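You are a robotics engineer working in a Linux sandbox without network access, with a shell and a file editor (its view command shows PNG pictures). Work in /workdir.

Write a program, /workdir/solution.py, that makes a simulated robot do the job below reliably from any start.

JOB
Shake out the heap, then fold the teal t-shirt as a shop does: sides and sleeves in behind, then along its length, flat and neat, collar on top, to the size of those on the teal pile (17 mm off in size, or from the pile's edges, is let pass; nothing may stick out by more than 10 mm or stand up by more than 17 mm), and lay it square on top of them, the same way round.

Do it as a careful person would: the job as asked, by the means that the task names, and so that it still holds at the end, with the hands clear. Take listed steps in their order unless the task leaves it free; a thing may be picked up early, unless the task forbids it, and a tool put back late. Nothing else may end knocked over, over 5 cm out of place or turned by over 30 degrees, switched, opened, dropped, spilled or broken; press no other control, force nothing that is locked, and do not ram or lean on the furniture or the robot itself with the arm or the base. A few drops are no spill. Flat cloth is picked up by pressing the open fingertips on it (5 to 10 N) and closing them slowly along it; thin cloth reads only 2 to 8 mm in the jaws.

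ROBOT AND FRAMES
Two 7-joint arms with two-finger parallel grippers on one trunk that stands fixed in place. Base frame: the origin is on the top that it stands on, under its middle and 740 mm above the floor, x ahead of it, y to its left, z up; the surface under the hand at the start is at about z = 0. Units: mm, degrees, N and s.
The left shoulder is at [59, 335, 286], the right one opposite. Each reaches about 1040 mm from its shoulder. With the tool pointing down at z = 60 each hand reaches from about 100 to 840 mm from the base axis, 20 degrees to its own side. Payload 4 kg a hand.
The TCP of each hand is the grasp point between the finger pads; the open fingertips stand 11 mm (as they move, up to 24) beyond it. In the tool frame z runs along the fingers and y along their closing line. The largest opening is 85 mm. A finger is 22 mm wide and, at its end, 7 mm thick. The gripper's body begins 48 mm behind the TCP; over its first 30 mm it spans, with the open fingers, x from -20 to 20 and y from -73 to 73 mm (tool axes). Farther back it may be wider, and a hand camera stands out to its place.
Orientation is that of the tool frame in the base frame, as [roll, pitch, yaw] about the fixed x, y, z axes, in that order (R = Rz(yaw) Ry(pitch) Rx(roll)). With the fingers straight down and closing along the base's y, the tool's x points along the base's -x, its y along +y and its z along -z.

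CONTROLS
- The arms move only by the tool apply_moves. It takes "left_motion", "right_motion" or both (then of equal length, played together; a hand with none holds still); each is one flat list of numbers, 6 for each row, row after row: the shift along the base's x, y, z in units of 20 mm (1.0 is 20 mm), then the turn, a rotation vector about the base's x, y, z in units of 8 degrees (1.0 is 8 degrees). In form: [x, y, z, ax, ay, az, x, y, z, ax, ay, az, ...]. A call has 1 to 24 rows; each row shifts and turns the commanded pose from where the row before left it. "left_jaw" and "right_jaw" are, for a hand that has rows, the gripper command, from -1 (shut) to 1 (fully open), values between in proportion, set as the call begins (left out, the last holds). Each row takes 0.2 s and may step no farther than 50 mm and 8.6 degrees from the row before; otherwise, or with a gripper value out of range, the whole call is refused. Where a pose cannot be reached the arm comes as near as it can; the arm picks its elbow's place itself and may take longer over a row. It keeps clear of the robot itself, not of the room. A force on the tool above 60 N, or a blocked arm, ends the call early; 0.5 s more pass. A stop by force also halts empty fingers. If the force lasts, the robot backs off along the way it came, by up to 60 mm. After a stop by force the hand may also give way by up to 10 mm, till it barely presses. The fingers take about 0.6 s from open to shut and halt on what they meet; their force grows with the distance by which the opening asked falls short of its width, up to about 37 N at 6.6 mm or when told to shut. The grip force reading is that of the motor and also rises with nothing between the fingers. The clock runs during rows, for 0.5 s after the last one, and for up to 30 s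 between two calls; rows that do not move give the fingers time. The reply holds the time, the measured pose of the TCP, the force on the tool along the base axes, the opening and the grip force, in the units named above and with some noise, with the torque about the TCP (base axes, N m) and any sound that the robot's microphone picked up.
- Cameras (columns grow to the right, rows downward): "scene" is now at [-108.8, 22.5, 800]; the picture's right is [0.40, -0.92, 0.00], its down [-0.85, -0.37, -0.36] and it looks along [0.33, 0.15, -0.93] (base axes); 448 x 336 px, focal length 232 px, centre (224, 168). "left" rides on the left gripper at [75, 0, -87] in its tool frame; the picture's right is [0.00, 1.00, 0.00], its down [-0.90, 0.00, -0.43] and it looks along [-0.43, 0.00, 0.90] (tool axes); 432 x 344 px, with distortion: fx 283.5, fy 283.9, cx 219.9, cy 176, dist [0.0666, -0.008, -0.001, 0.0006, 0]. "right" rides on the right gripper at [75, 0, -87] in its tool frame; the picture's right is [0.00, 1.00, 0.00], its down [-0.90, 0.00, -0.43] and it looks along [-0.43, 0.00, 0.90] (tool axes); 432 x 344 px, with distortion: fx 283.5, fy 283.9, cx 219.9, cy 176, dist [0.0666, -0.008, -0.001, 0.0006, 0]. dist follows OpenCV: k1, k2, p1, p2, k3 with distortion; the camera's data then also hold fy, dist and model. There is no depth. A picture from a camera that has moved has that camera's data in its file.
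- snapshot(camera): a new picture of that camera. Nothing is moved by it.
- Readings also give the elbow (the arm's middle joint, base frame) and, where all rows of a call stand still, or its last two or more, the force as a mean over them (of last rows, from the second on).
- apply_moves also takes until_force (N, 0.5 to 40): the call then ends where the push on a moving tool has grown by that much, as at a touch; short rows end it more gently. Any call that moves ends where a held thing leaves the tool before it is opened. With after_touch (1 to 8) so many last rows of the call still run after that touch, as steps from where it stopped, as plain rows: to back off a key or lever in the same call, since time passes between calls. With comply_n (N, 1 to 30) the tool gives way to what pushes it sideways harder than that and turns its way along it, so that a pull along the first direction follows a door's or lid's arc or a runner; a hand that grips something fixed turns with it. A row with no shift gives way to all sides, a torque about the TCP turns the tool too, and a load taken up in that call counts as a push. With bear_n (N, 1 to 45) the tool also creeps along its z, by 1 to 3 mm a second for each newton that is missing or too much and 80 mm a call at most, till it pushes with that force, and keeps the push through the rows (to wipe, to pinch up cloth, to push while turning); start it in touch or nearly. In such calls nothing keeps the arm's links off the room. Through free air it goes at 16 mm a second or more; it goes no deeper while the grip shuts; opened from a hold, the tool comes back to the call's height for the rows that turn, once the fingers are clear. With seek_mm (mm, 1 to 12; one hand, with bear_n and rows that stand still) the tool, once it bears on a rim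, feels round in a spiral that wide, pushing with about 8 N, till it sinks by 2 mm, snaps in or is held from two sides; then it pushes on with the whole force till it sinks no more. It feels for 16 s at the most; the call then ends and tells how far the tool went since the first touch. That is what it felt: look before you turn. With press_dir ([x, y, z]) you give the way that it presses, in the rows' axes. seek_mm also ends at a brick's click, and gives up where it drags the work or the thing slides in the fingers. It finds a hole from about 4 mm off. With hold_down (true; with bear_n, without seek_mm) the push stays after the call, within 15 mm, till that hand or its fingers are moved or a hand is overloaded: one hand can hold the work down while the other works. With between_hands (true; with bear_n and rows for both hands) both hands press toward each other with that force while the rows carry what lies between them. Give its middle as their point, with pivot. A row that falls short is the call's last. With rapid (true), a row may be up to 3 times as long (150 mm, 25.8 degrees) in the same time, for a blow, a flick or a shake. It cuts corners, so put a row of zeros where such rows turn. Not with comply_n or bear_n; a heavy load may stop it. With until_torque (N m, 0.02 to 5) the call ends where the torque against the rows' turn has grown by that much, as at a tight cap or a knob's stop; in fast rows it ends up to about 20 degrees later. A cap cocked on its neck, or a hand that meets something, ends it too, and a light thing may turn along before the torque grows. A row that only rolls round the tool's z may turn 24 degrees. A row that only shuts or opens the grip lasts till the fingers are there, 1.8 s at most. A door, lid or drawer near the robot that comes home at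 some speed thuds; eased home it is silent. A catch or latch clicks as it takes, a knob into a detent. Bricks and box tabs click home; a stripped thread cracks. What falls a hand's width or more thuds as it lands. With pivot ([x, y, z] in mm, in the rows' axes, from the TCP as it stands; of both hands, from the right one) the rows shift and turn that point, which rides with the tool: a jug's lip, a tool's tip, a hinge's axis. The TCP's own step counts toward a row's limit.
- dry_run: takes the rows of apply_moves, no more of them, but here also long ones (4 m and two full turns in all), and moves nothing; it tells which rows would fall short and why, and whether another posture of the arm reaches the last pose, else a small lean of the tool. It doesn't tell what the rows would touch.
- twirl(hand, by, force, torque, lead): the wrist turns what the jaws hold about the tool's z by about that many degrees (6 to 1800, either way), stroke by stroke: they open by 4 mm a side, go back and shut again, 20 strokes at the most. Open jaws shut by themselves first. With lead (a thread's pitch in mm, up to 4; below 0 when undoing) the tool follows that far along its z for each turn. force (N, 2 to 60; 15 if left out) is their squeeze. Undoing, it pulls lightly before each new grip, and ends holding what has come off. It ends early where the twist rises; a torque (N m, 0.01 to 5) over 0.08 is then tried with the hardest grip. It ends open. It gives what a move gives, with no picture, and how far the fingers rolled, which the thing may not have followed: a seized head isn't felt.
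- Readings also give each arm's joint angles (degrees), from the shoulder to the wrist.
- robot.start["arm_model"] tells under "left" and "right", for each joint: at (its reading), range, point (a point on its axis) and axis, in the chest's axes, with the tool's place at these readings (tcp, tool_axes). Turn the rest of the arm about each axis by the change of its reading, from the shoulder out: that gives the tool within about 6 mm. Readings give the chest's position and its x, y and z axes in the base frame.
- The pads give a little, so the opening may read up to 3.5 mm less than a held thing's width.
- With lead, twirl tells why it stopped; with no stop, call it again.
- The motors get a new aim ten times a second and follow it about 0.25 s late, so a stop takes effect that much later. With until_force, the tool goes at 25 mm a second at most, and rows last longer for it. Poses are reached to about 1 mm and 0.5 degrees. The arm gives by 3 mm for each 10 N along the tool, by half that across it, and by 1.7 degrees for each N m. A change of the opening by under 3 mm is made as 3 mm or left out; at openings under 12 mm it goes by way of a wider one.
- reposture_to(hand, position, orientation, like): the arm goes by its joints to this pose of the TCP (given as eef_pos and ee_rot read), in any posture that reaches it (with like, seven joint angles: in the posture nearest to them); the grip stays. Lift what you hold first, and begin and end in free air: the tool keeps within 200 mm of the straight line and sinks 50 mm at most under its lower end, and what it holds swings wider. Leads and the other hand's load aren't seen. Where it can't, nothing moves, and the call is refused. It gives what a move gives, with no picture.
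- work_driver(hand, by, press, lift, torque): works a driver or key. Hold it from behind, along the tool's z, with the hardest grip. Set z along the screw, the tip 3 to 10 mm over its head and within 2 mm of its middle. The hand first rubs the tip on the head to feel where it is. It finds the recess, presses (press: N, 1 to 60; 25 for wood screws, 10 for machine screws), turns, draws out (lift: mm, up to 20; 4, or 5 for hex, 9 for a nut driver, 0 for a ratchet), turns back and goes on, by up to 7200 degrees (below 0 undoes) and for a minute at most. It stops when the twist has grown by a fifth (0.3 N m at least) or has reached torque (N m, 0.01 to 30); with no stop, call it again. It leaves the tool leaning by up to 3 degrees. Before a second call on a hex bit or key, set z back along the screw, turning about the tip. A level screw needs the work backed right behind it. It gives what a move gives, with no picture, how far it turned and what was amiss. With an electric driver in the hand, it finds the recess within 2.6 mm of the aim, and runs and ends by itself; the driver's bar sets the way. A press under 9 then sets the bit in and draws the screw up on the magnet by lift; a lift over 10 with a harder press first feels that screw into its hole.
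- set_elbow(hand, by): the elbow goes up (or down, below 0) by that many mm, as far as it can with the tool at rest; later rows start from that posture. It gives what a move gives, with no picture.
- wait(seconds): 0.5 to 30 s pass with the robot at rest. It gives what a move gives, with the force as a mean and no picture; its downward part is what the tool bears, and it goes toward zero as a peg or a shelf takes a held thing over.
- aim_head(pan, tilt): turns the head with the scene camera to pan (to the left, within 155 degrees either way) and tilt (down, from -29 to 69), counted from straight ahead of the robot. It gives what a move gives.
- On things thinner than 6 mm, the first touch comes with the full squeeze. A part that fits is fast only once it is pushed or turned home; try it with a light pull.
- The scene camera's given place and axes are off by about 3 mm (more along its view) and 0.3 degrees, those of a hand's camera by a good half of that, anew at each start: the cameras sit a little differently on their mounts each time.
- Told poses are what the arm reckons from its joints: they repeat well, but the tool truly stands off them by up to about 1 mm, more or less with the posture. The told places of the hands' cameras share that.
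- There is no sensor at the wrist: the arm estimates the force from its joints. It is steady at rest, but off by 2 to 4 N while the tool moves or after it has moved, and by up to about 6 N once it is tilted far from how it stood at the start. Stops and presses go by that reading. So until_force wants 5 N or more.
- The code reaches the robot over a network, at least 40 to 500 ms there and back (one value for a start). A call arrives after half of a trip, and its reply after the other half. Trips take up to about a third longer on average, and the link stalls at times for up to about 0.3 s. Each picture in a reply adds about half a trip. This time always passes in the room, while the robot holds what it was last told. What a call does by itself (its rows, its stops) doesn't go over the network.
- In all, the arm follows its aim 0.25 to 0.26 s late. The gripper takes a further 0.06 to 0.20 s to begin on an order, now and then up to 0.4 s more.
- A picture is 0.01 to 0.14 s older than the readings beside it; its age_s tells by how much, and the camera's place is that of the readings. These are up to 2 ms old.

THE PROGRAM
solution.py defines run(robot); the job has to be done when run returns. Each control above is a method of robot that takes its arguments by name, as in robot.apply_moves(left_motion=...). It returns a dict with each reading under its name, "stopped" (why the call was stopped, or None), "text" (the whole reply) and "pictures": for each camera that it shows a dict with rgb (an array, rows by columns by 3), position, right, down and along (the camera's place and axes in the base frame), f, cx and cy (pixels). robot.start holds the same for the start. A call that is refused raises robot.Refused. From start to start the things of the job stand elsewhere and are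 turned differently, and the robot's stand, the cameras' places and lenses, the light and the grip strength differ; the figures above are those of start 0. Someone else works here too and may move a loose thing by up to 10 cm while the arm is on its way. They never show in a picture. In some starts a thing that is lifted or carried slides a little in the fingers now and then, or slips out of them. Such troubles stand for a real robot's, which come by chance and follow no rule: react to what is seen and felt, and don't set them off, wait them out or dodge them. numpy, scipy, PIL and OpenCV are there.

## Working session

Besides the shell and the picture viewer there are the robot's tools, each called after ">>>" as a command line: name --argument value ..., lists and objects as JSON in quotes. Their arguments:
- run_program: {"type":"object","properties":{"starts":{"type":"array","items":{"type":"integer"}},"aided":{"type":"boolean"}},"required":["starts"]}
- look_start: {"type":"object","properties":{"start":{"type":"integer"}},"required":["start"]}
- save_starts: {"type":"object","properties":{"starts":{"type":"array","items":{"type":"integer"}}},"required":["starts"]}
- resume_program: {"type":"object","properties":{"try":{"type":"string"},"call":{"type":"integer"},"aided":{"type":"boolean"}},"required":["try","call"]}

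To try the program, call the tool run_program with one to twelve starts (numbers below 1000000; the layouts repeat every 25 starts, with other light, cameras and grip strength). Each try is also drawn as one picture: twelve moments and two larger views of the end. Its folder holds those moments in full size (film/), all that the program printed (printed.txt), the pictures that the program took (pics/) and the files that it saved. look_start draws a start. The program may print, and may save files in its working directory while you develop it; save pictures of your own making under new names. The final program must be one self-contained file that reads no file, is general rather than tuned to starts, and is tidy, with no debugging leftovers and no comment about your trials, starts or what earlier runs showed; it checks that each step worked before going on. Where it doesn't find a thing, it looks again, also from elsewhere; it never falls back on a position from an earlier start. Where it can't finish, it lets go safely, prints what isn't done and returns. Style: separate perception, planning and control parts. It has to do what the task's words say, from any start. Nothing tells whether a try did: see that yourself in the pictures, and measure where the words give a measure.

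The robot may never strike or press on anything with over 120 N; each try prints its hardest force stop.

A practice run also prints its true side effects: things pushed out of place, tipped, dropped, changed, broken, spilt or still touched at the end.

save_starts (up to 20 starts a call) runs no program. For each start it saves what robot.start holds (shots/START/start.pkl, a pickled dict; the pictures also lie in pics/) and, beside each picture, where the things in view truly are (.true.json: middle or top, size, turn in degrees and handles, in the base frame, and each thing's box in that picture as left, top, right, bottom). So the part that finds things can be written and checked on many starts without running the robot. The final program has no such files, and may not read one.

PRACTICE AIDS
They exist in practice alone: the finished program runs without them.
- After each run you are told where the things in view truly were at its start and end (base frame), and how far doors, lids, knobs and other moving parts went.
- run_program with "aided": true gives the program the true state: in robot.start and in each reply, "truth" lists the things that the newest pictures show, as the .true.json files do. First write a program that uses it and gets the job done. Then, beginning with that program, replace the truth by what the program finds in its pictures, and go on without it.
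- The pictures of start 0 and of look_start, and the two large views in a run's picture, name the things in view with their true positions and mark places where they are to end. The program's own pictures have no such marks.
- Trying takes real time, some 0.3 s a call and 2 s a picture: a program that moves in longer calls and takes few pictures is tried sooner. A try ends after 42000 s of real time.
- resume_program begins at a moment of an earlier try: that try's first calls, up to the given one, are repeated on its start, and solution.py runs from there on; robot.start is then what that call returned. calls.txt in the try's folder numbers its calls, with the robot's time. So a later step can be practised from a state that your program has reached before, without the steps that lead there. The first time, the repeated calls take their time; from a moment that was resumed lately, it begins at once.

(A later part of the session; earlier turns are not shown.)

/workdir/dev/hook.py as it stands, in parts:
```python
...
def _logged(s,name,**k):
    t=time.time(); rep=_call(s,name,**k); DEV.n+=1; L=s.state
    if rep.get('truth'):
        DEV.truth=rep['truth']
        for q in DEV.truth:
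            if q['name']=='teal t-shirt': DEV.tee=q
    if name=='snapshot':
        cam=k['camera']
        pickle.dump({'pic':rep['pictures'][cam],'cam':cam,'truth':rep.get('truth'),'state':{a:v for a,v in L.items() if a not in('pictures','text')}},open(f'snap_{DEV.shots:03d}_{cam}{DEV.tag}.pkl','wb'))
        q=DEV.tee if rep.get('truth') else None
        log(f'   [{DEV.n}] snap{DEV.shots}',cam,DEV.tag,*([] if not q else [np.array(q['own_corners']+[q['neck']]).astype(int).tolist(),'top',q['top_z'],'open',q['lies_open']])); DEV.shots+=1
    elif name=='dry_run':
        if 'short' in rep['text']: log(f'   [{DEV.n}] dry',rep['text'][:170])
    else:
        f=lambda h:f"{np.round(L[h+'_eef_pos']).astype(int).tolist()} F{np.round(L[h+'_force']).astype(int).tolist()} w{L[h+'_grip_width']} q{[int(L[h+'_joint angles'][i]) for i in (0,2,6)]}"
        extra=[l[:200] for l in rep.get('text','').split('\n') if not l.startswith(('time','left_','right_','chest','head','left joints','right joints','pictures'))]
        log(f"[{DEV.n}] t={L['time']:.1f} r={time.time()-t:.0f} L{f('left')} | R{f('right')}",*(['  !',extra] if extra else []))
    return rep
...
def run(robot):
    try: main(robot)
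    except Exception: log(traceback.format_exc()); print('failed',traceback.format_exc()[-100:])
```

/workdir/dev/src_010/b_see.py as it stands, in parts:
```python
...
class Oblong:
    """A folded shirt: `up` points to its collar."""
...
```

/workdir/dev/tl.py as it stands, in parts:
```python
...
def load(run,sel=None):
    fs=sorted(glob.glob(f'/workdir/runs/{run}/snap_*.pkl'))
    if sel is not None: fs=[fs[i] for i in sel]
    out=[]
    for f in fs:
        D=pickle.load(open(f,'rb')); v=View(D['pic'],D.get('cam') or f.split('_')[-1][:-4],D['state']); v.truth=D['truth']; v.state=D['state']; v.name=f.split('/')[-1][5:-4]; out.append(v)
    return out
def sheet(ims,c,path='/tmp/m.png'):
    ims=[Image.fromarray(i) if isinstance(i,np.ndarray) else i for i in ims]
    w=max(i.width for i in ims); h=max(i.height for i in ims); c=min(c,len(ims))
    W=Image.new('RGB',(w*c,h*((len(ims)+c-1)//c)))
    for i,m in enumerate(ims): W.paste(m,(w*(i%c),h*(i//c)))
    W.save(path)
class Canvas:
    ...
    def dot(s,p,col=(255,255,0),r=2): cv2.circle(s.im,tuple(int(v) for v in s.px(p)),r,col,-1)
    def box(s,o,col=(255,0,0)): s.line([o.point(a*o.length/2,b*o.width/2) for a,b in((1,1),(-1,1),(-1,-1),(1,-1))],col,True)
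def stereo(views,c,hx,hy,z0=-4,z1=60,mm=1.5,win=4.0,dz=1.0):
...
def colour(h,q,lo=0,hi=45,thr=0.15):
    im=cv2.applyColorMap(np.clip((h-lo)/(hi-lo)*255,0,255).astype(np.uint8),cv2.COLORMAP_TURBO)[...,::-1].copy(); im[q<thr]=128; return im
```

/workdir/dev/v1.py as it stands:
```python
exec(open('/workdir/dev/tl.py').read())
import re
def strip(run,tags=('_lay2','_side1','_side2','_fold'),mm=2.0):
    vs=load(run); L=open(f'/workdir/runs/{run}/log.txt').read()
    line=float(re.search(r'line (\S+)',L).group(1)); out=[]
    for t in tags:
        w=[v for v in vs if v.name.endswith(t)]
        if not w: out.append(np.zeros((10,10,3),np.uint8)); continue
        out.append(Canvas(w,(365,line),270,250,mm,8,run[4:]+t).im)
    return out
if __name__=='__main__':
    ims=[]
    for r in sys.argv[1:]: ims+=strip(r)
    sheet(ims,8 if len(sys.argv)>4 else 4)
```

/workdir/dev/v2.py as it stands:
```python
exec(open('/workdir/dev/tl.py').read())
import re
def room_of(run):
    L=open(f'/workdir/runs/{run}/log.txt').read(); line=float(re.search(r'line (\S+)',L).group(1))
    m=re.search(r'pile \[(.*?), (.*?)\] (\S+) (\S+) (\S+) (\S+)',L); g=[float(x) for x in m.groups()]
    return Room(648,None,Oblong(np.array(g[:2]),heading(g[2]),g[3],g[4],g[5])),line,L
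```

>>> run_program --starts '[0,1,2,3,4,5,6,7,8,9,11,13]' --aided true

```text
start 0: the program ran to its end; ended at 322 s after 143 calls; force stops 0; side effects: none; picture: runs/013_start0/film.png
truly, at the start (base frame, mm): teal t-shirt middle [160.0, 76.0, 32.0], its own corners (two of the hem, then the upper outer ends) [[89.0, 40.0, 1.0], [152.0, 76.0, 1.0], [245.0, 5.0, 1.0], [79.0, 124.0, 1.0]], the middle of its top edge [246.0, 88.0, 5.0], 21% lying open; folded teal t-shirt middle [261.0, 286.0, 52.0], turned -73.0 degrees; folded teal t-shirt middle [273.0, 288.0, 31.0], turned -72.0 degrees; folded teal t-shirt middle [265.0, 293.0, 10.0], turned -75.0 degrees; yellow duster middle [440.0, -420.0, 20.0], its own corners [[502.0, -412.0, 1.0], [578.0, -475.0, 17.0], [341.0, -525.0, 2.0], [389.0, -329.0, 1.0]], 27% lying open
truly, at the end (base frame, mm): teal t-shirt middle [257.0, 286.0, 75.0], its own corners (two of the hem, then the upper outer ends) [[301.0, 407.0, 60.0], [358.0, 220.0, 73.0], [300.0, 242.0, 67.0], [235.0, 365.0, 77.0]], the middle of its top edge [370.0, 324.0, 56.0], 31% lying open; folded teal t-shirt middle [257.0, 284.0, 52.0], turned -73.0 degrees; folded teal t-shirt middle [268.0, 286.0, 31.0], turned -72.0 degrees; folded teal t-shirt middle [261.0, 292.0, 10.0], turned -74.0 degrees; yellow duster middle [440.0, -420.0, 20.0], its own corners [[502.0, -412.0, 1.0], [578.0, -475.0, 17.0], [341.0, -525.0, 2.0], [389.0, -329.0, 1.0]], 27% lying open
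done

start 1: the program ran to its end; ended at 328 s after 139 calls; force stops 0; side effects: none; picture: runs/013_start1/film.png
truly, at the start (base frame, mm): teal t-shirt middle [221.0, 181.0, 32.0], its own corners (two of the hem, then the upper outer ends) [[142.0, 186.0, 1.0], [215.0, 185.0, 1.0], [258.0, 77.0, 1.0], [176.0, 264.0, 1.0]], the middle of its top edge [302.0, 148.0, 5.0], 21% lying open; folded teal t-shirt middle [231.0, 576.0, 52.0], turned -97.0 degrees; folded teal t-shirt middle [240.0, 569.0, 31.0], turned -95.0 degrees; folded teal t-shirt middle [235.0, 573.0, 10.0], turned -98.0 degrees; yellow duster middle [440.0, -220.0, 20.0], its own corners [[502.0, -212.0, 1.0], [578.0, -275.0, 17.0], [341.0, -324.0, 2.0], [389.0, -129.0, 1.0]], 27% lying open
truly, at the end (base frame, mm): teal t-shirt middle [224.0, 585.0, 76.0], its own corners (two of the hem, then the upper outer ends) [[307.0, 667.0, 58.0], [297.0, 513.0, 68.0], [244.0, 530.0, 73.0], [269.0, 625.0, 71.0]], the middle of its top edge [344.0, 563.0, 59.0], 28% lying open; folded teal t-shirt middle [228.0, 576.0, 52.0], turned -97.0 degrees; folded teal t-shirt middle [238.0, 569.0, 31.0], turned -96.0 degrees; folded teal t-shirt middle [232.0, 573.0, 10.0], turned -98.0 degrees; leaflet middle [538.0, -620.0, 133.0], turned -90.0 degrees; wooden caddy middle [228.0, -675.0, 35.0], turned -90.0 degrees; sanding block middle [107.0, -475.0, 18.0], turned -90.0 degrees
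done

start 2: the program ran to its end; ended at 319 s after 143 calls; force stops 0; side effects: none; picture: runs/013_start2/film.png
truly, at the start (base frame, mm): teal t-shirt middle [233.0, 33.0, 32.0], its own corners (two of the hem, then the upper outer ends) [[155.0, 20.0, 1.0], [226.0, 36.0, 1.0], [293.0, -59.0, 1.0], [170.0, 104.0, 1.0]], the middle of its top edge [319.0, 20.0, 5.0], 21% lying open; folded teal t-shirt middle [278.0, 344.0, 52.0], turned -95.0 degrees; folded teal t-shirt middle [289.0, 338.0, 31.0], turned -94.0 degrees; folded teal t-shirt middle [283.0, 342.0, 10.0], turned -97.0 degrees
truly, at the end (base frame, mm): teal t-shirt middle [272.0, 337.0, 74.0], its own corners (two of the hem, then the upper outer ends) [[359.0, 416.0, 79.0], [356.0, 245.0, 67.0], [263.0, 269.0, 75.0], [276.0, 371.0, 67.0]], the middle of its top edge [389.0, 321.0, 62.0], 29% lying open; folded teal t-shirt middle [273.0, 344.0, 52.0], turned -95.0 degrees; folded teal t-shirt middle [284.0, 338.0, 31.0], turned -94.0 degrees; folded teal t-shirt middle [278.0, 342.0, 10.0], turned -96.0 degrees; yellow duster middle [440.0, -420.0, 20.0], its own corners [[502.0, -412.0, 1.0], [578.0, -475.0, 17.0], [341.0, -525.0, 2.0], [389.0, -329.0, 1.0]], 27% lying open
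done

start 3: the program ran to its end; ended at 331 s after 141 calls; force stops 0; side effects: none; picture: runs/013_start3/film.png
truly, at the start (base frame, mm): teal t-shirt middle [235.0, 314.0, 32.0], its own corners (two of the hem, then the upper outer ends) [[156.0, 309.0, 1.0], [228.0, 318.0, 1.0], [285.0, 216.0, 1.0], [179.0, 391.0, 1.0]], the middle of its top edge [319.0, 292.0, 5.0], 20% lying open; folded teal t-shirt middle [267.0, 587.0, 52.0], turned -86.0 degrees; folded teal t-shirt middle [280.0, 590.0, 31.0], turned -84.0 degrees; folded teal t-shirt middle [273.0, 593.0, 10.0], turned -87.0 degrees; yellow duster middle [440.0, -170.0, 20.0], its own corners [[502.0, -162.0, 1.0], [578.0, -225.0, 17.0], [341.0, -275.0, 2.0], [389.0, -79.0, 1.0]], 27% lying open
truly, at the end (base frame, mm): teal t-shirt middle [269.0, 591.0, 76.0], its own corners (two of the hem, then the upper outer ends) [[309.0, 703.0, 30.0], [354.0, 535.0, 74.0], [326.0, 548.0, 83.0], [294.0, 657.0, 74.0]], the middle of its top edge [387.0, 587.0, 49.0], 29% lying open; folded teal t-shirt middle [267.0, 587.0, 52.0], turned -86.0 degrees; folded teal t-shirt middle [280.0, 590.0, 31.0], turned -84.0 degrees; folded teal t-shirt middle [273.0, 593.0, 10.0], turned -87.0 degrees; leaflet middle [537.0, -570.0, 133.0], turned -90.0 degrees; wooden caddy middle [228.0, -625.0, 35.0], turned -90.0 degrees; sanding block middle [107.0, -425.0, 18.0], turned -90.0 degrees
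done

start 4: the program ran to its end; ended at 304 s after 134 calls; force stops 0; side effects: kids tee is still touched; picture: runs/013_start4/film.png
truly, at the start (base frame, mm): teal t-shirt middle [151.0, 168.0, 32.0], its own corners (two of the hem, then the upper outer ends) [[74.0, 147.0, 1.0], [144.0, 170.0, 1.0], [219.0, 81.0, 1.0], [82.0, 232.0, 1.0]], the middle of its top edge [238.0, 162.0, 5.0], 21% lying open; folded teal t-shirt middle [293.0, 353.0, 52.0], turned -99.0 degrees; folded teal t-shirt middle [303.0, 344.0, 31.0], turned -98.0 degrees; folded teal t-shirt middle [297.0, 349.0, 10.0], turned -101.0 degrees
truly, at the end (base frame, mm): teal t-shirt middle [306.0, -14.0, 12.0], its own corners (two of the hem, then the upper outer ends) [[253.0, 59.0, 53.0], [211.0, -94.0, 14.0], [311.0, -71.0, 9.0], [309.0, 38.0, 14.0]], the middle of its top edge [192.0, 1.0, 2.0], 28% lying open; yellow duster middle [440.0, -320.0, 20.0], its own corners [[502.0, -312.0, 1.0], [578.0, -375.0, 17.0], [341.0, -425.0, 2.0], [392.0, -231.0, 1.0]], 27% lying open; folded teal t-shirt middle [303.0, 344.0, 31.0], turned -98.0 degrees; folded teal t-shirt middle [293.0, 353.0, 52.0], turned -99.0 degrees; folded teal t-shirt middle [297.0, 349.0, 10.0], turned -101.0 degrees
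failed ped in row 1 (right hand): the held thing left the tool; the commanded pose is now the measured one

start 5: the program ran to its end; ended at 364 s after 144 calls; force stops 0; side effects: none; picture: runs/013_start5/film.png
truly, at the start (base frame, mm): teal t-shirt middle [219.0, 62.0, 32.0], its own corners (two of the hem, then the upper outer ends) [[140.0, 71.0, 1.0], [213.0, 66.0, 1.0], [250.0, -44.0, 1.0], [178.0, 147.0, 1.0]], the middle of its top edge [297.0, 24.0, 5.0], 21% lying open; folded teal t-shirt middle [255.0, 320.0, 52.0], turned -85.0 degrees; folded teal t-shirt middle [268.0, 323.0, 31.0], turned -84.0 degrees; yellow duster middle [440.0, -420.0, 20.0], its own corners [[502.0, -412.0, 1.0], [578.0, -475.0, 17.0], [341.0, -525.0, 2.0], [389.0, -329.0, 1.0]], 27% lying open; folded teal t-shirt middle [261.0, 326.0, 10.0], turned -87.0 degrees
truly, at the end (base frame, mm): teal t-shirt middle [252.0, 314.0, 74.0], its own corners (two of the hem, then the upper outer ends) [[306.0, 421.0, 68.0], [344.0, 256.0, 72.0], [317.0, 267.0, 76.0], [255.0, 363.0, 67.0]], the middle of its top edge [376.0, 327.0, 51.0], 31% lying open; folded teal t-shirt middle [254.0, 320.0, 52.0], turned -85.0 degrees; folded teal t-shirt middle [260.0, 326.0, 10.0], turned -87.0 degrees; yellow duster middle [440.0, -420.0, 20.0], its own corners [[502.0, -412.0, 1.0], [578.0, -475.0, 17.0], [341.0, -525.0, 2.0], [389.0, -329.0, 1.0]], 27% lying open
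done

start 6: the program ran to its end; ended at 269 s after 125 calls; force stops 0; side effects: kids tee is still touched; picture: runs/013_start6/film.png
truly, at the start (base frame, mm): teal t-shirt middle [243.0, 221.0, 32.0], its own corners (two of the hem, then the upper outer ends) [[169.0, 193.0, 1.0], [236.0, 222.0, 1.0], [319.0, 141.0, 1.0], [168.0, 278.0, 1.0]], the middle of its top edge [330.0, 223.0, 5.0], 21% lying open; yellow duster middle [440.0, -220.0, 20.0], its own corners [[502.0, -212.0, 1.0], [578.0, -275.0, 17.0], [341.0, -325.0, 2.0], [389.0, -129.0, 1.0]], 27% lying open; folded teal t-shirt middle [135.0, 564.0, 52.0], turned -75.0 degrees; folded teal t-shirt middle [147.0, 567.0, 31.0], turned -73.0 degrees; folded teal t-shirt middle [140.0, 572.0, 10.0], turned -76.0 degrees
truly, at the end (base frame, mm): teal t-shirt middle [143.0, 570.0, 76.0], its own corners (two of the hem, then the upper outer ends) [[201.0, 675.0, 72.0], [238.0, 532.0, 68.0], [181.0, 517.0, 73.0], [128.0, 613.0, 69.0]], the middle of its top edge [249.0, 605.0, 55.0], 25% lying open; folded teal t-shirt middle [135.0, 564.0, 52.0], turned -75.0 degrees; folded teal t-shirt middle [147.0, 567.0, 31.0], turned -73.0 degrees; folded teal t-shirt middle [140.0, 572.0, 10.0], turned -76.0 degrees
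failed ^
  File "solution.py", line 809, in go
    raise Setback(trouble)
<run_path>.Setback: out of reach

start 7: the program ran to its end; ended at 235 s after 101 calls; force stops 0; side effects: kids tee is still touched; picture: runs/013_start7/film.png
truly, at the start (base frame, mm): teal t-shirt middle [219.0, -14.0, 32.0], its own corners (two of the hem, then the upper outer ends) [[148.0, -50.0, 1.0], [211.0, -14.0, 1.0], [304.0, -85.0, 1.0], [138.0, 34.0, 1.0]], the middle of its top edge [305.0, -2.0, 5.0], 20% lying open; yellow duster middle [440.0, -520.0, 20.0], its own corners [[502.0, -512.0, 1.0], [578.0, -575.0, 17.0], [341.0, -624.0, 2.0], [389.0, -429.0, 1.0]], 27% lying open; folded teal t-shirt middle [237.0, 169.0, 52.0], turned -101.0 degrees; folded teal t-shirt middle [246.0, 158.0, 31.0], turned -100.0 degrees; folded teal t-shirt middle [241.0, 166.0, 10.0], turned -103.0 degrees
truly, at the end (base frame, mm): teal t-shirt middle [367.0, -200.0, 6.0], its own corners (two of the hem, then the upper outer ends) [[565.0, -119.0, 39.0], [569.0, -323.0, 2.0], [278.0, -340.0, 1.0], [284.0, -116.0, 18.0]], the middle of its top edge [172.0, -185.0, 2.0], 74% lying open; yellow duster middle [440.0, -520.0, 20.0], its own corners [[502.0, -512.0, 1.0], [578.0, -575.0, 17.0], [341.0, -624.0, 2.0], [389.0, -429.0, 1.0]], 27% lying open
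failed  946, in pinch
    raise Setback("a pinch came up empty")
<run_path>.Setback: a pinch came up empty

start 8: the program ran to its end; ended at 296 s after 138 calls; force stops 0; side effects: none; picture: runs/013_start8/film.png
truly, at the start (base frame, mm): teal t-shirt middle [228.0, 207.0, 32.0], its own corners (two of the hem, then the upper outer ends) [[148.0, 207.0, 1.0], [221.0, 211.0, 1.0], [272.0, 106.0, 1.0], [177.0, 287.0, 1.0]], the middle of its top edge [310.0, 180.0, 5.0], 21% lying open; folded teal t-shirt middle [249.0, 518.0, 52.0], turned -103.0 degrees; folded teal t-shirt middle [258.0, 507.0, 31.0], turned -101.0 degrees; folded teal t-shirt middle [253.0, 516.0, 10.0], turned -104.0 degrees; yellow duster middle [440.0, -220.0, 20.0], its own corners [[502.0, -212.0, 1.0], [578.0, -275.0, 17.0], [341.0, -325.0, 2.0], [389.0, -129.0, 1.0]], 27% lying open
truly, at the end (base frame, mm): teal t-shirt middle [245.0, 524.0, 76.0], its own corners (two of the hem, then the upper outer ends) [[327.0, 611.0, 50.0], [318.0, 477.0, 70.0], [263.0, 474.0, 82.0], [267.0, 538.0, 77.0]], the middle of its top edge [364.0, 481.0, 55.0], 30% lying open; folded teal t-shirt middle [248.0, 518.0, 52.0], turned -103.0 degrees; folded teal t-shirt middle [257.0, 507.0, 31.0], turned -101.0 degrees; folded teal t-shirt middle [252.0, 516.0, 10.0], turned -104.0 degrees; leaflet middle [537.0, -620.0, 133.0], turned -90.0 degrees; wooden caddy middle [228.0, -675.0, 35.0], turned -90.0 degrees; sanding block middle [107.0, -475.0, 18.0], turned -90.0 degrees
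done

start 9: the program ran to its end; ended at 366 s after 141 calls; force stops 0; side effects: none; picture: runs/013_start9/film.png
truly, at the start (base frame, mm): teal t-shirt middle [259.0, 223.0, 32.0], its own corners (two of the hem, then the upper outer ends) [[181.0, 241.0, 1.0], [253.0, 228.0, 1.0], [278.0, 114.0, 1.0], [228.0, 312.0, 1.0]], the middle of its top edge [333.0, 177.0, 5.0], 20% lying open; folded teal t-shirt middle [241.0, 493.0, 52.0], turned -102.0 degrees; folded teal t-shirt middle [250.0, 483.0, 31.0], turned -101.0 degrees; folded teal t-shirt middle [245.0, 491.0, 10.0], turned -104.0 degrees; yellow duster middle [440.0, -220.0, 20.0], its own corners [[502.0, -212.0, 1.0], [578.0, -275.0, 17.0], [341.0, -325.0, 2.0], [389.0, -129.0, 1.0]], 27% lying open
truly, at the end (base frame, mm): teal t-shirt middle [239.0, 489.0, 76.0], its own corners (two of the hem, then the upper outer ends) [[327.0, 555.0, 68.0], [293.0, 411.0, 77.0], [265.0, 428.0, 82.0], [283.0, 519.0, 74.0]], the middle of its top edge [349.0, 448.0, 51.0], 30% lying open; folded teal t-shirt middle [236.0, 494.0, 52.0], turned -103.0 degrees; folded teal t-shirt middle [245.0, 483.0, 31.0], turned -102.0 degrees; folded teal t-shirt middle [240.0, 492.0, 10.0], turned -104.0 degrees; leaflet middle [537.0, -620.0, 133.0], turned -90.0 degrees; wooden caddy middle [228.0, -675.0, 35.0], turned -90.0 degrees; sanding block middle [107.0, -475.0, 18.0], turned -90.0 degrees
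done

start 11: the program ran to its end; ended at 335 s after 145 calls; force stops 0; side effects: none; picture: runs/013_start11/film.png
truly, at the start (base frame, mm): teal t-shirt middle [245.0, 50.0, 32.0], its own corners (two of the hem, then the upper outer ends) [[167.0, 41.0, 1.0], [239.0, 53.0, 1.0], [300.0, -45.0, 1.0], [186.0, 124.0, 1.0]], the middle of its top edge [331.0, 32.0, 5.0], 20% lying open; folded teal t-shirt middle [286.0, 342.0, 52.0], turned -112.0 degrees; folded teal t-shirt middle [293.0, 336.0, 31.0], turned -110.0 degrees; folded teal t-shirt middle [289.0, 346.0, 10.0], turned -113.0 degrees
truly, at the end (base frame, mm): teal t-shirt middle [291.0, 338.0, 73.0], its own corners (two of the hem, then the upper outer ends) [[418.0, 400.0, 56.0], [317.0, 211.0, 71.0], [309.0, 268.0, 67.0], [360.0, 403.0, 80.0]], the middle of its top edge [397.0, 307.0, 54.0], 31% lying open; folded teal t-shirt middle [284.0, 343.0, 52.0], turned -111.0 degrees; folded teal t-shirt middle [287.0, 346.0, 10.0], turned -113.0 degrees; yellow duster middle [440.0, -420.0, 20.0], its own corners [[502.0, -412.0, 1.0], [578.0, -475.0, 17.0], [341.0, -525.0, 2.0], [389.0, -329.0, 1.0]], 27% lying open
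done

start 13: the program ran to its end; ended at 269 s after 126 calls; force stops 0; side effects: kids tee is still touched; picture: runs/013_start13/film.png
truly, at the start (base frame, mm): teal t-shirt middle [246.0, 279.0, 32.0], its own corners (two of the hem, then the upper outer ends) [[170.0, 302.0, 1.0], [241.0, 284.0, 1.0], [258.0, 169.0, 1.0], [222.0, 370.0, 1.0]], the middle of its top edge [317.0, 227.0, 5.0], 21% lying open; yellow duster middle [440.0, -220.0, 20.0], its own corners [[502.0, -212.0, 1.0], [578.0, -275.0, 17.0], [341.0, -325.0, 2.0], [389.0, -129.0, 1.0]], 27% lying open; folded teal t-shirt middle [125.0, 548.0, 52.0], turned -71.0 degrees
truly, at the end (base frame, mm): teal t-shirt middle [133.0, 559.0, 79.0], its own corners (two of the hem, then the upper outer ends) [[160.0, 672.0, 60.0], [201.0, 564.0, 66.0], [189.0, 522.0, 79.0], [130.0, 633.0, 77.0]], the middle of its top edge [240.0, 591.0, 40.0], 26% lying open; folded teal t-shirt middle [125.0, 548.0, 52.0], turned -71.0 degrees; folded teal t-shirt middle [135.0, 549.0, 31.0], turned -70.0 degrees; folded teal t-shirt middle [128.0, 554.0, 10.0], turned -73.0 degrees
failed ^
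  File "solution.py", line 809, in go
    raise Setback(trouble)
<run_path>.Setback: out of reach
```

```bash
cd /workdir; cat > dev/v3.py <<'EOF'
exec(open('/workdir/dev/v2.py').read())
def end_view(run,mm=1.2,tag='_end'):
    room,line,L=room_of(run); vs=[v for v in load(run) if v.name.endswith(tag)]
    if not vs: return None
    p=room.pile; c=Canvas(vs[:1],p.middle,165,150,mm,80,run[4:])
    T=[t for t in vs[0].truth or [] if t['name']=='folded teal t-shirt' and t['centre'][2]>45]
    c.box(Oblong(p.middle,p.up,189,229,0),(255,0,0))
    h,q=stereo(vs,p.middle,165,150,30,125,mm,4.0)
    tee=[t for t in vs[0].truth or [] if t['name']=='teal t-shirt']
    if tee:
        for k in tee[0]['own_corners']: c.dot(k)
        cv2.putText(c.im,'top %d'%tee[0]['top_z'],(3,26),0,.4,(255,0,0),1)
    return c.im,colour(h,q,55,110)
if __name__=='__main__':
    ims=[]
    for r in sys.argv[1:]:
        e=end_view(r)
        if e: ims+=list(e)
    sheet(ims,6 if len(ims)>8 else 4)
EOF
python3 dev/v3.py 013_start{0,1,2,3,5,8,9,11}; for s in 0 1 2 3 4 5 6 7 8 9 11 13; do echo == $s $(grep -E "^tune" runs/013_start$s/log.txt | sed -e "s/'[a-z_]*'://g" -e 's/False/0/g' -e 's/True/1/g'); grep -E "^(flat|folded)" runs/013_start$s/log.txt | python3 -c "
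import sys,re
print(' | '.join(re.sub(r'(\d+\.\d)\d+',r'\1',l.strip()) for l in sys.stdin))"; done
```

```text
== 0 tune { 0, 18, 32, 0, 0, 20, 56, 0.0, 15}
flat [574.1, -68.7] 177.8 409.4 157.3 | flat [576.0, -85.0] -179.9 410.0 128.0 | flat [579.1, -60.0] 180.0 412.3 94.6 | folded [293.7, -58.4] 179.0 190.0 220.0
== 1 tune { 1, 18, 32, 1, 0, 20, 56, 0.0, 45}
flat [570.5, 76.6] -179.3 410.3 160.0 | flat [570.1, 35.4] 179.0 405.7 128.0 | flat [576.2, 70.3] -179.3 412.5 95.0 | folded [300.6, 69.1] 174.6 193.5 218.5
== 2 tune { 0, 13, 24, 0, 0, 20, 56, 0.0, 45}
flat [575.1, -0.6] 179.3 416.8 157.0 | flat [579.2, -21.6] -178.1 415.0 125.9 | flat [581.0, -0.2] 179.3 416.7 97.8 | folded [293.4, 6.5] -179.6 194.0 216.0
== 3 tune { 1, 13, 24, 0, 1, 20, 56, 0.0, 15}
flat [576.3, 128.8] -179.3 408.5 159.0 | flat [585.6, 102.2] 179.1 416.9 133.2 | flat [580.0, 135.6] 177.4 411.0 94.1 | folded [287.8, 144.0] 169.4 192.0 224.5
== 4 tune { 0, 18, 32, 1, 1, 26, 44, 0.0, 15}
flat [570.9, 3.4] -178.7 415.8 159.0 | flat [573.4, -33.1] -178.7 409.6 125.0 | flat [579.5, -9.4] -179.4 413.8 97.1 | folded [293.1, -14.9] 173.4 202.0 218.0
== 5 tune { 1, 18, 32, 0, 1, 26, 44, 0.0, 45}
flat [583.8, -16.1] 177.7 419.7 159.1 | flat [594.0, -34.5] 179.8 429.8 125.9 | flat [599.0, -11.6] 179.3 430.4 93.0 | folded [303.8, -7.0] 177.4 186.0 230.5
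== 6 tune { 0, 13, 24, 0, 0, 26, 44, 0.0, 45}
flat [572.6, 86.5] -178.7 417.1 160.0 | flat [574.7, 64.4] -177.4 417.2 131.2 | flat [578.8, 93.1] -179.0 417.7 94.0 | folded [283.1, 86.0] -178.0 191.0 218.0
== 7 tune { 1, 13, 24, 1, 0, 26, 44, 0.0, 15}
flat [565.3, -177.0] -179.3 403.8 160.0 | flat [587.8, -203.7] -178.9 425.8 131.0
== 8 tune { 0, 18, 32, 0, 0, 12, 50, 0.0, 15}
flat [584.2, 81.9] -179.7 427.7 158.0 | flat [588.3, 57.8] -179.6 428.0 129.9 | flat [597.6, 81.9] 178.4 433.2 91.7 | folded [293.4, 87.5] 178.9 186.0 222.0
== 9 tune { 1, 18, 32, 0, 1, 12, 50, 0.0, 45}
flat [569.5, 78.2] -178.9 404.7 161.0 | flat [574.0, 55.2] -177.4 404.6 128.2 | flat [578.8, 83.7] -178.4 409.9 90.0 | folded [295.9, 73.7] 179.1 188.0 223.0
== 11 tune { 0, 13, 24, 1, 1, 12, 50, 0.0, 45}
flat [567.0, -0.8] 179.3 412.4 157.0 | flat [568.1, -30.2] 179.9 413.3 123.6 | flat [570.6, 4.6] -177.4 414.0 99.0 | folded [288.6, -4.5] 175.6 204.0 215.0
== 13 tune { 1, 13, 24, 0, 1, 12, 50, 0.0, 15}
flat [588.0, 62.2] 177.0 425.7 157.3 | flat [591.9, 46.6] -179.7 431.2 129.4 | flat [593.5, 67.2] 176.0 428.1 95.6 | folded [283.3, 91.4] 178.9 198.0 222.0
```

View /tmp/m.png

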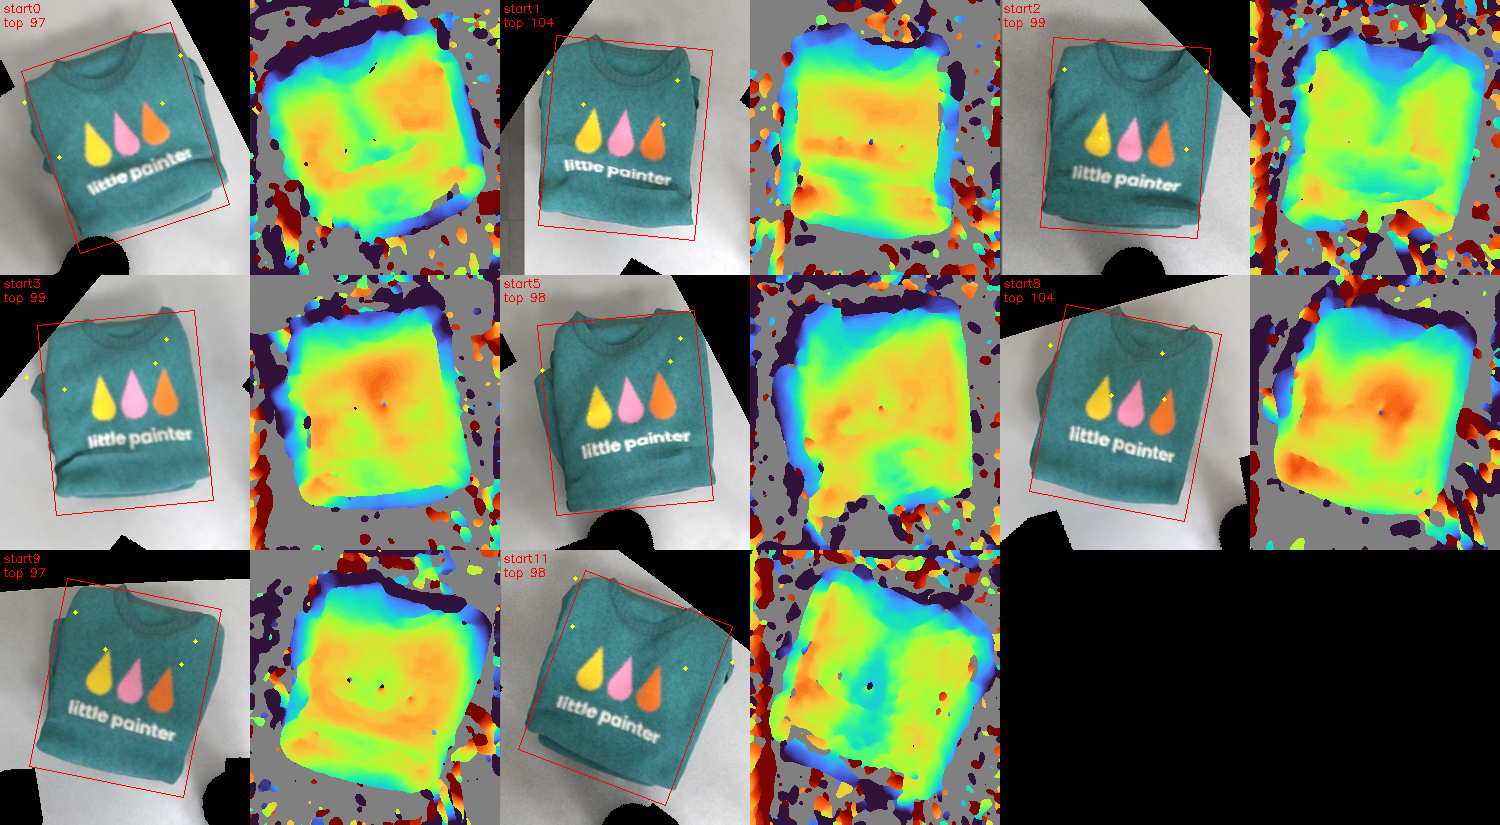

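```bash
cd /workdir; python3 dev/v1.py 013_start{0,1,2,3,4,5,6,7,8,9,11,13}; cp /tmp/m.png /tmp/m1.png; python3 -c "
from PIL import Image; print(Image.open('/tmp/m1.png').size)"; grep "^truth" runs/013_start0/log.txt | cut -c1-1500; ls runs/013_start0/film
```

```text
(2000, 1620)
truth [{'name': 'teal t-shirt', 'centre': [257.0, 286.0, 75.0], 'corners': [[206.0, 164.0, 80.0], [390.0, 226.0, 66.0], [326.0, 414.0, 68.0], [136.0, 332.0, 74.0]], 'top_z': 97.0, 'own_corners': [[301.0, 407.0, 60.0], [358.0, 220.0, 73.0], [300.0, 242.0, 67.0], [235.0, 365.0, 77.0]], 'lies_open': 0.31, 'neck': [370.0, 324.0, 56.0]}, {'name': 'folded teal t-shirt', 'centre': [257.0, 284.0, 52.0], 'size': [189.0, 229.0, 21.0], 'yaw': -73.0, 'tilt': 0, 'foot_top_z': [42.0, 62.0]}, {'name': 'folded teal t-shirt', 'centre': [268.0, 286.0, 31.0], 'size': [189.0, 229.0, 21.0], 'yaw': -72.0, 'tilt': 0, 'foot_top_z': [18.0, 43.0]}, {'name': 'folded teal t-shirt', 'centre': [261.0, 292.0, 10.0], 'size': [189.0, 229.0, 21.0], 'yaw': -74.0, 'tilt': 0, 'foot_top_z': [-2.0, 22.0]}]
00_0s.png
01_21s.png
02_45s.png
03_63s.png
04_87s.png
05_108s.png
06_140s.png
07_168s.png
08_200s.png
09_238s.png
10_286s.png
11_322s.png
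```

View /tmp/m1.png

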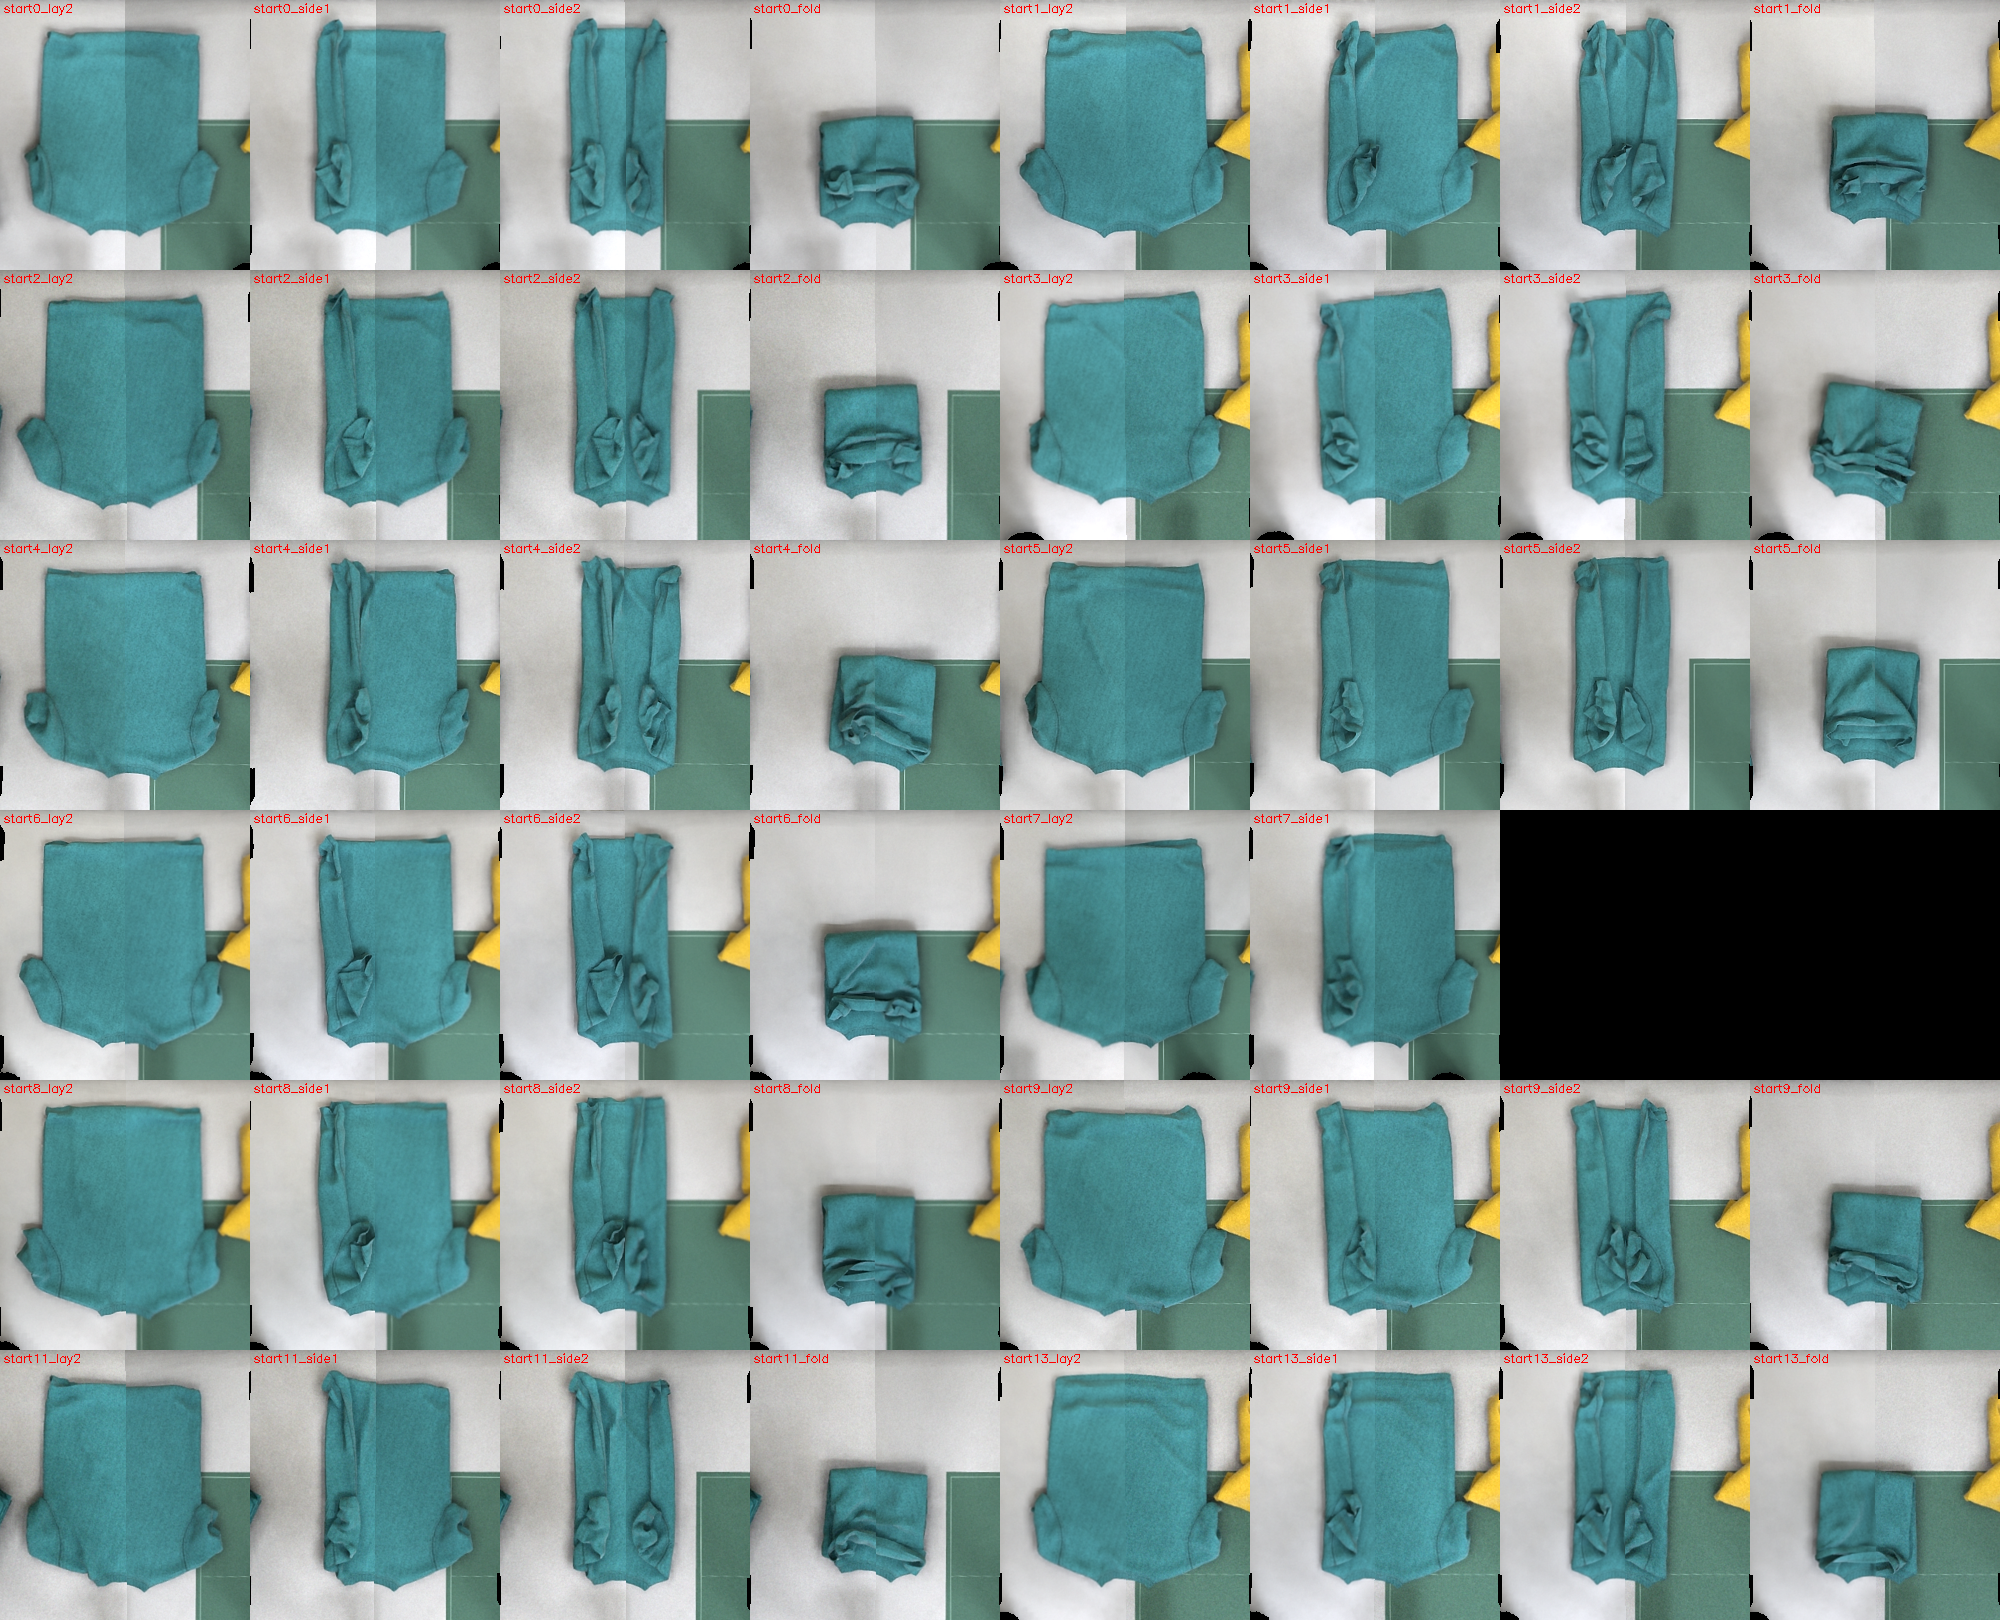

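```bash
cd /workdir; for s in 4 6 13; do echo == $s; awk '/^transfer/{f=1} f' runs/013_start$s/log.txt | grep -v -E "^ +(File|raise|self|job|try|\^|return)|snap" | cut -c1-330 | tail -7; done; echo == 7; tail -16 runs/013_start7/log.txt | head -8 | cut -c1-200
cat > dev/v4.py <<'EOF'
exec(open('/workdir/dev/v2.py').read())
ims=[]
for run in sys.argv[1:]:
    room,line,L=room_of(run); vs=load(run)
    for tags,c,hx,hy in ((('_lay2',),(375,line),240,215),(('_side2',),(375,line),240,125),(('_fold','_foldst'),(290,line),240,125)):
        w=[v for v in vs if v.name.endswith(tags)]
        h,q=stereo(w,c,hx,hy,-6,55,1.5,3.5); ims.append(np.hstack([Canvas(w,c,hx,hy,1.5,10,run[4:]).im,colour(h,q,0,45)]) if hy<200 else colour(h,q,0,45))
rows=[np.hstack(ims[i:i+3]) for i in range(0,len(ims),3)]
sheet(rows,2)
EOF
python3 dev/v4.py 013_start{0,2,5,8,9,13}
```

```text
== 4
    ~~~~~~~~~~~~~~~^^^
    ~~~~~~~~~~^^^^^^^^^^^^^^^^
    arms.press(poses, force)
    ~~~~~~~~~~^^^^^^^^^^^^^^
    ~~~~~~~^^^^^^
<run_path>.Setback: stopped in row 1 (right hand): the held thing left the tool; the commanded pose is now the measured one

== 6
Traceback (most recent call last):
<run_path>.Setback: out of reach

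== 13
Traceback (most recent call last):
<run_path>.Setback: out of reach

== 7
    job.fold_side(f2,'right',W/2)
    ~~~~~~~~~~~~~^^^^^^^^^^^^^^^^
  File "solution.py", line 1035, in fold_side
    self.turn_over({h: Pinch(flat.point(*spot), outward) for h, spot in spots.items()}, tips,
    ~~~~~~~~~~~~~~^^^^^^^^^^^^^^^^^^^^^^^^^^^^^^^^^^^^^^^^^^^^^^^^^^^^^^^^^^^^^^^^^^^^^^^^^^^
                   {h: 0.8 * (abs(t) - crease - 10.0) for h, (s, t) in spots.items()}, outward * 40.0,
                   ^^^^^^^^^^^^^^^^^^^^^^^^^^^^^^^^^^^^^^^^^^^^^^^^^^^^^^^^^^^^^^^^^^^^^^^^^^^^^^^^^^^
                   TUNE.side_opening, -45.0 * outward if TUNE.side_sweep else None)
```

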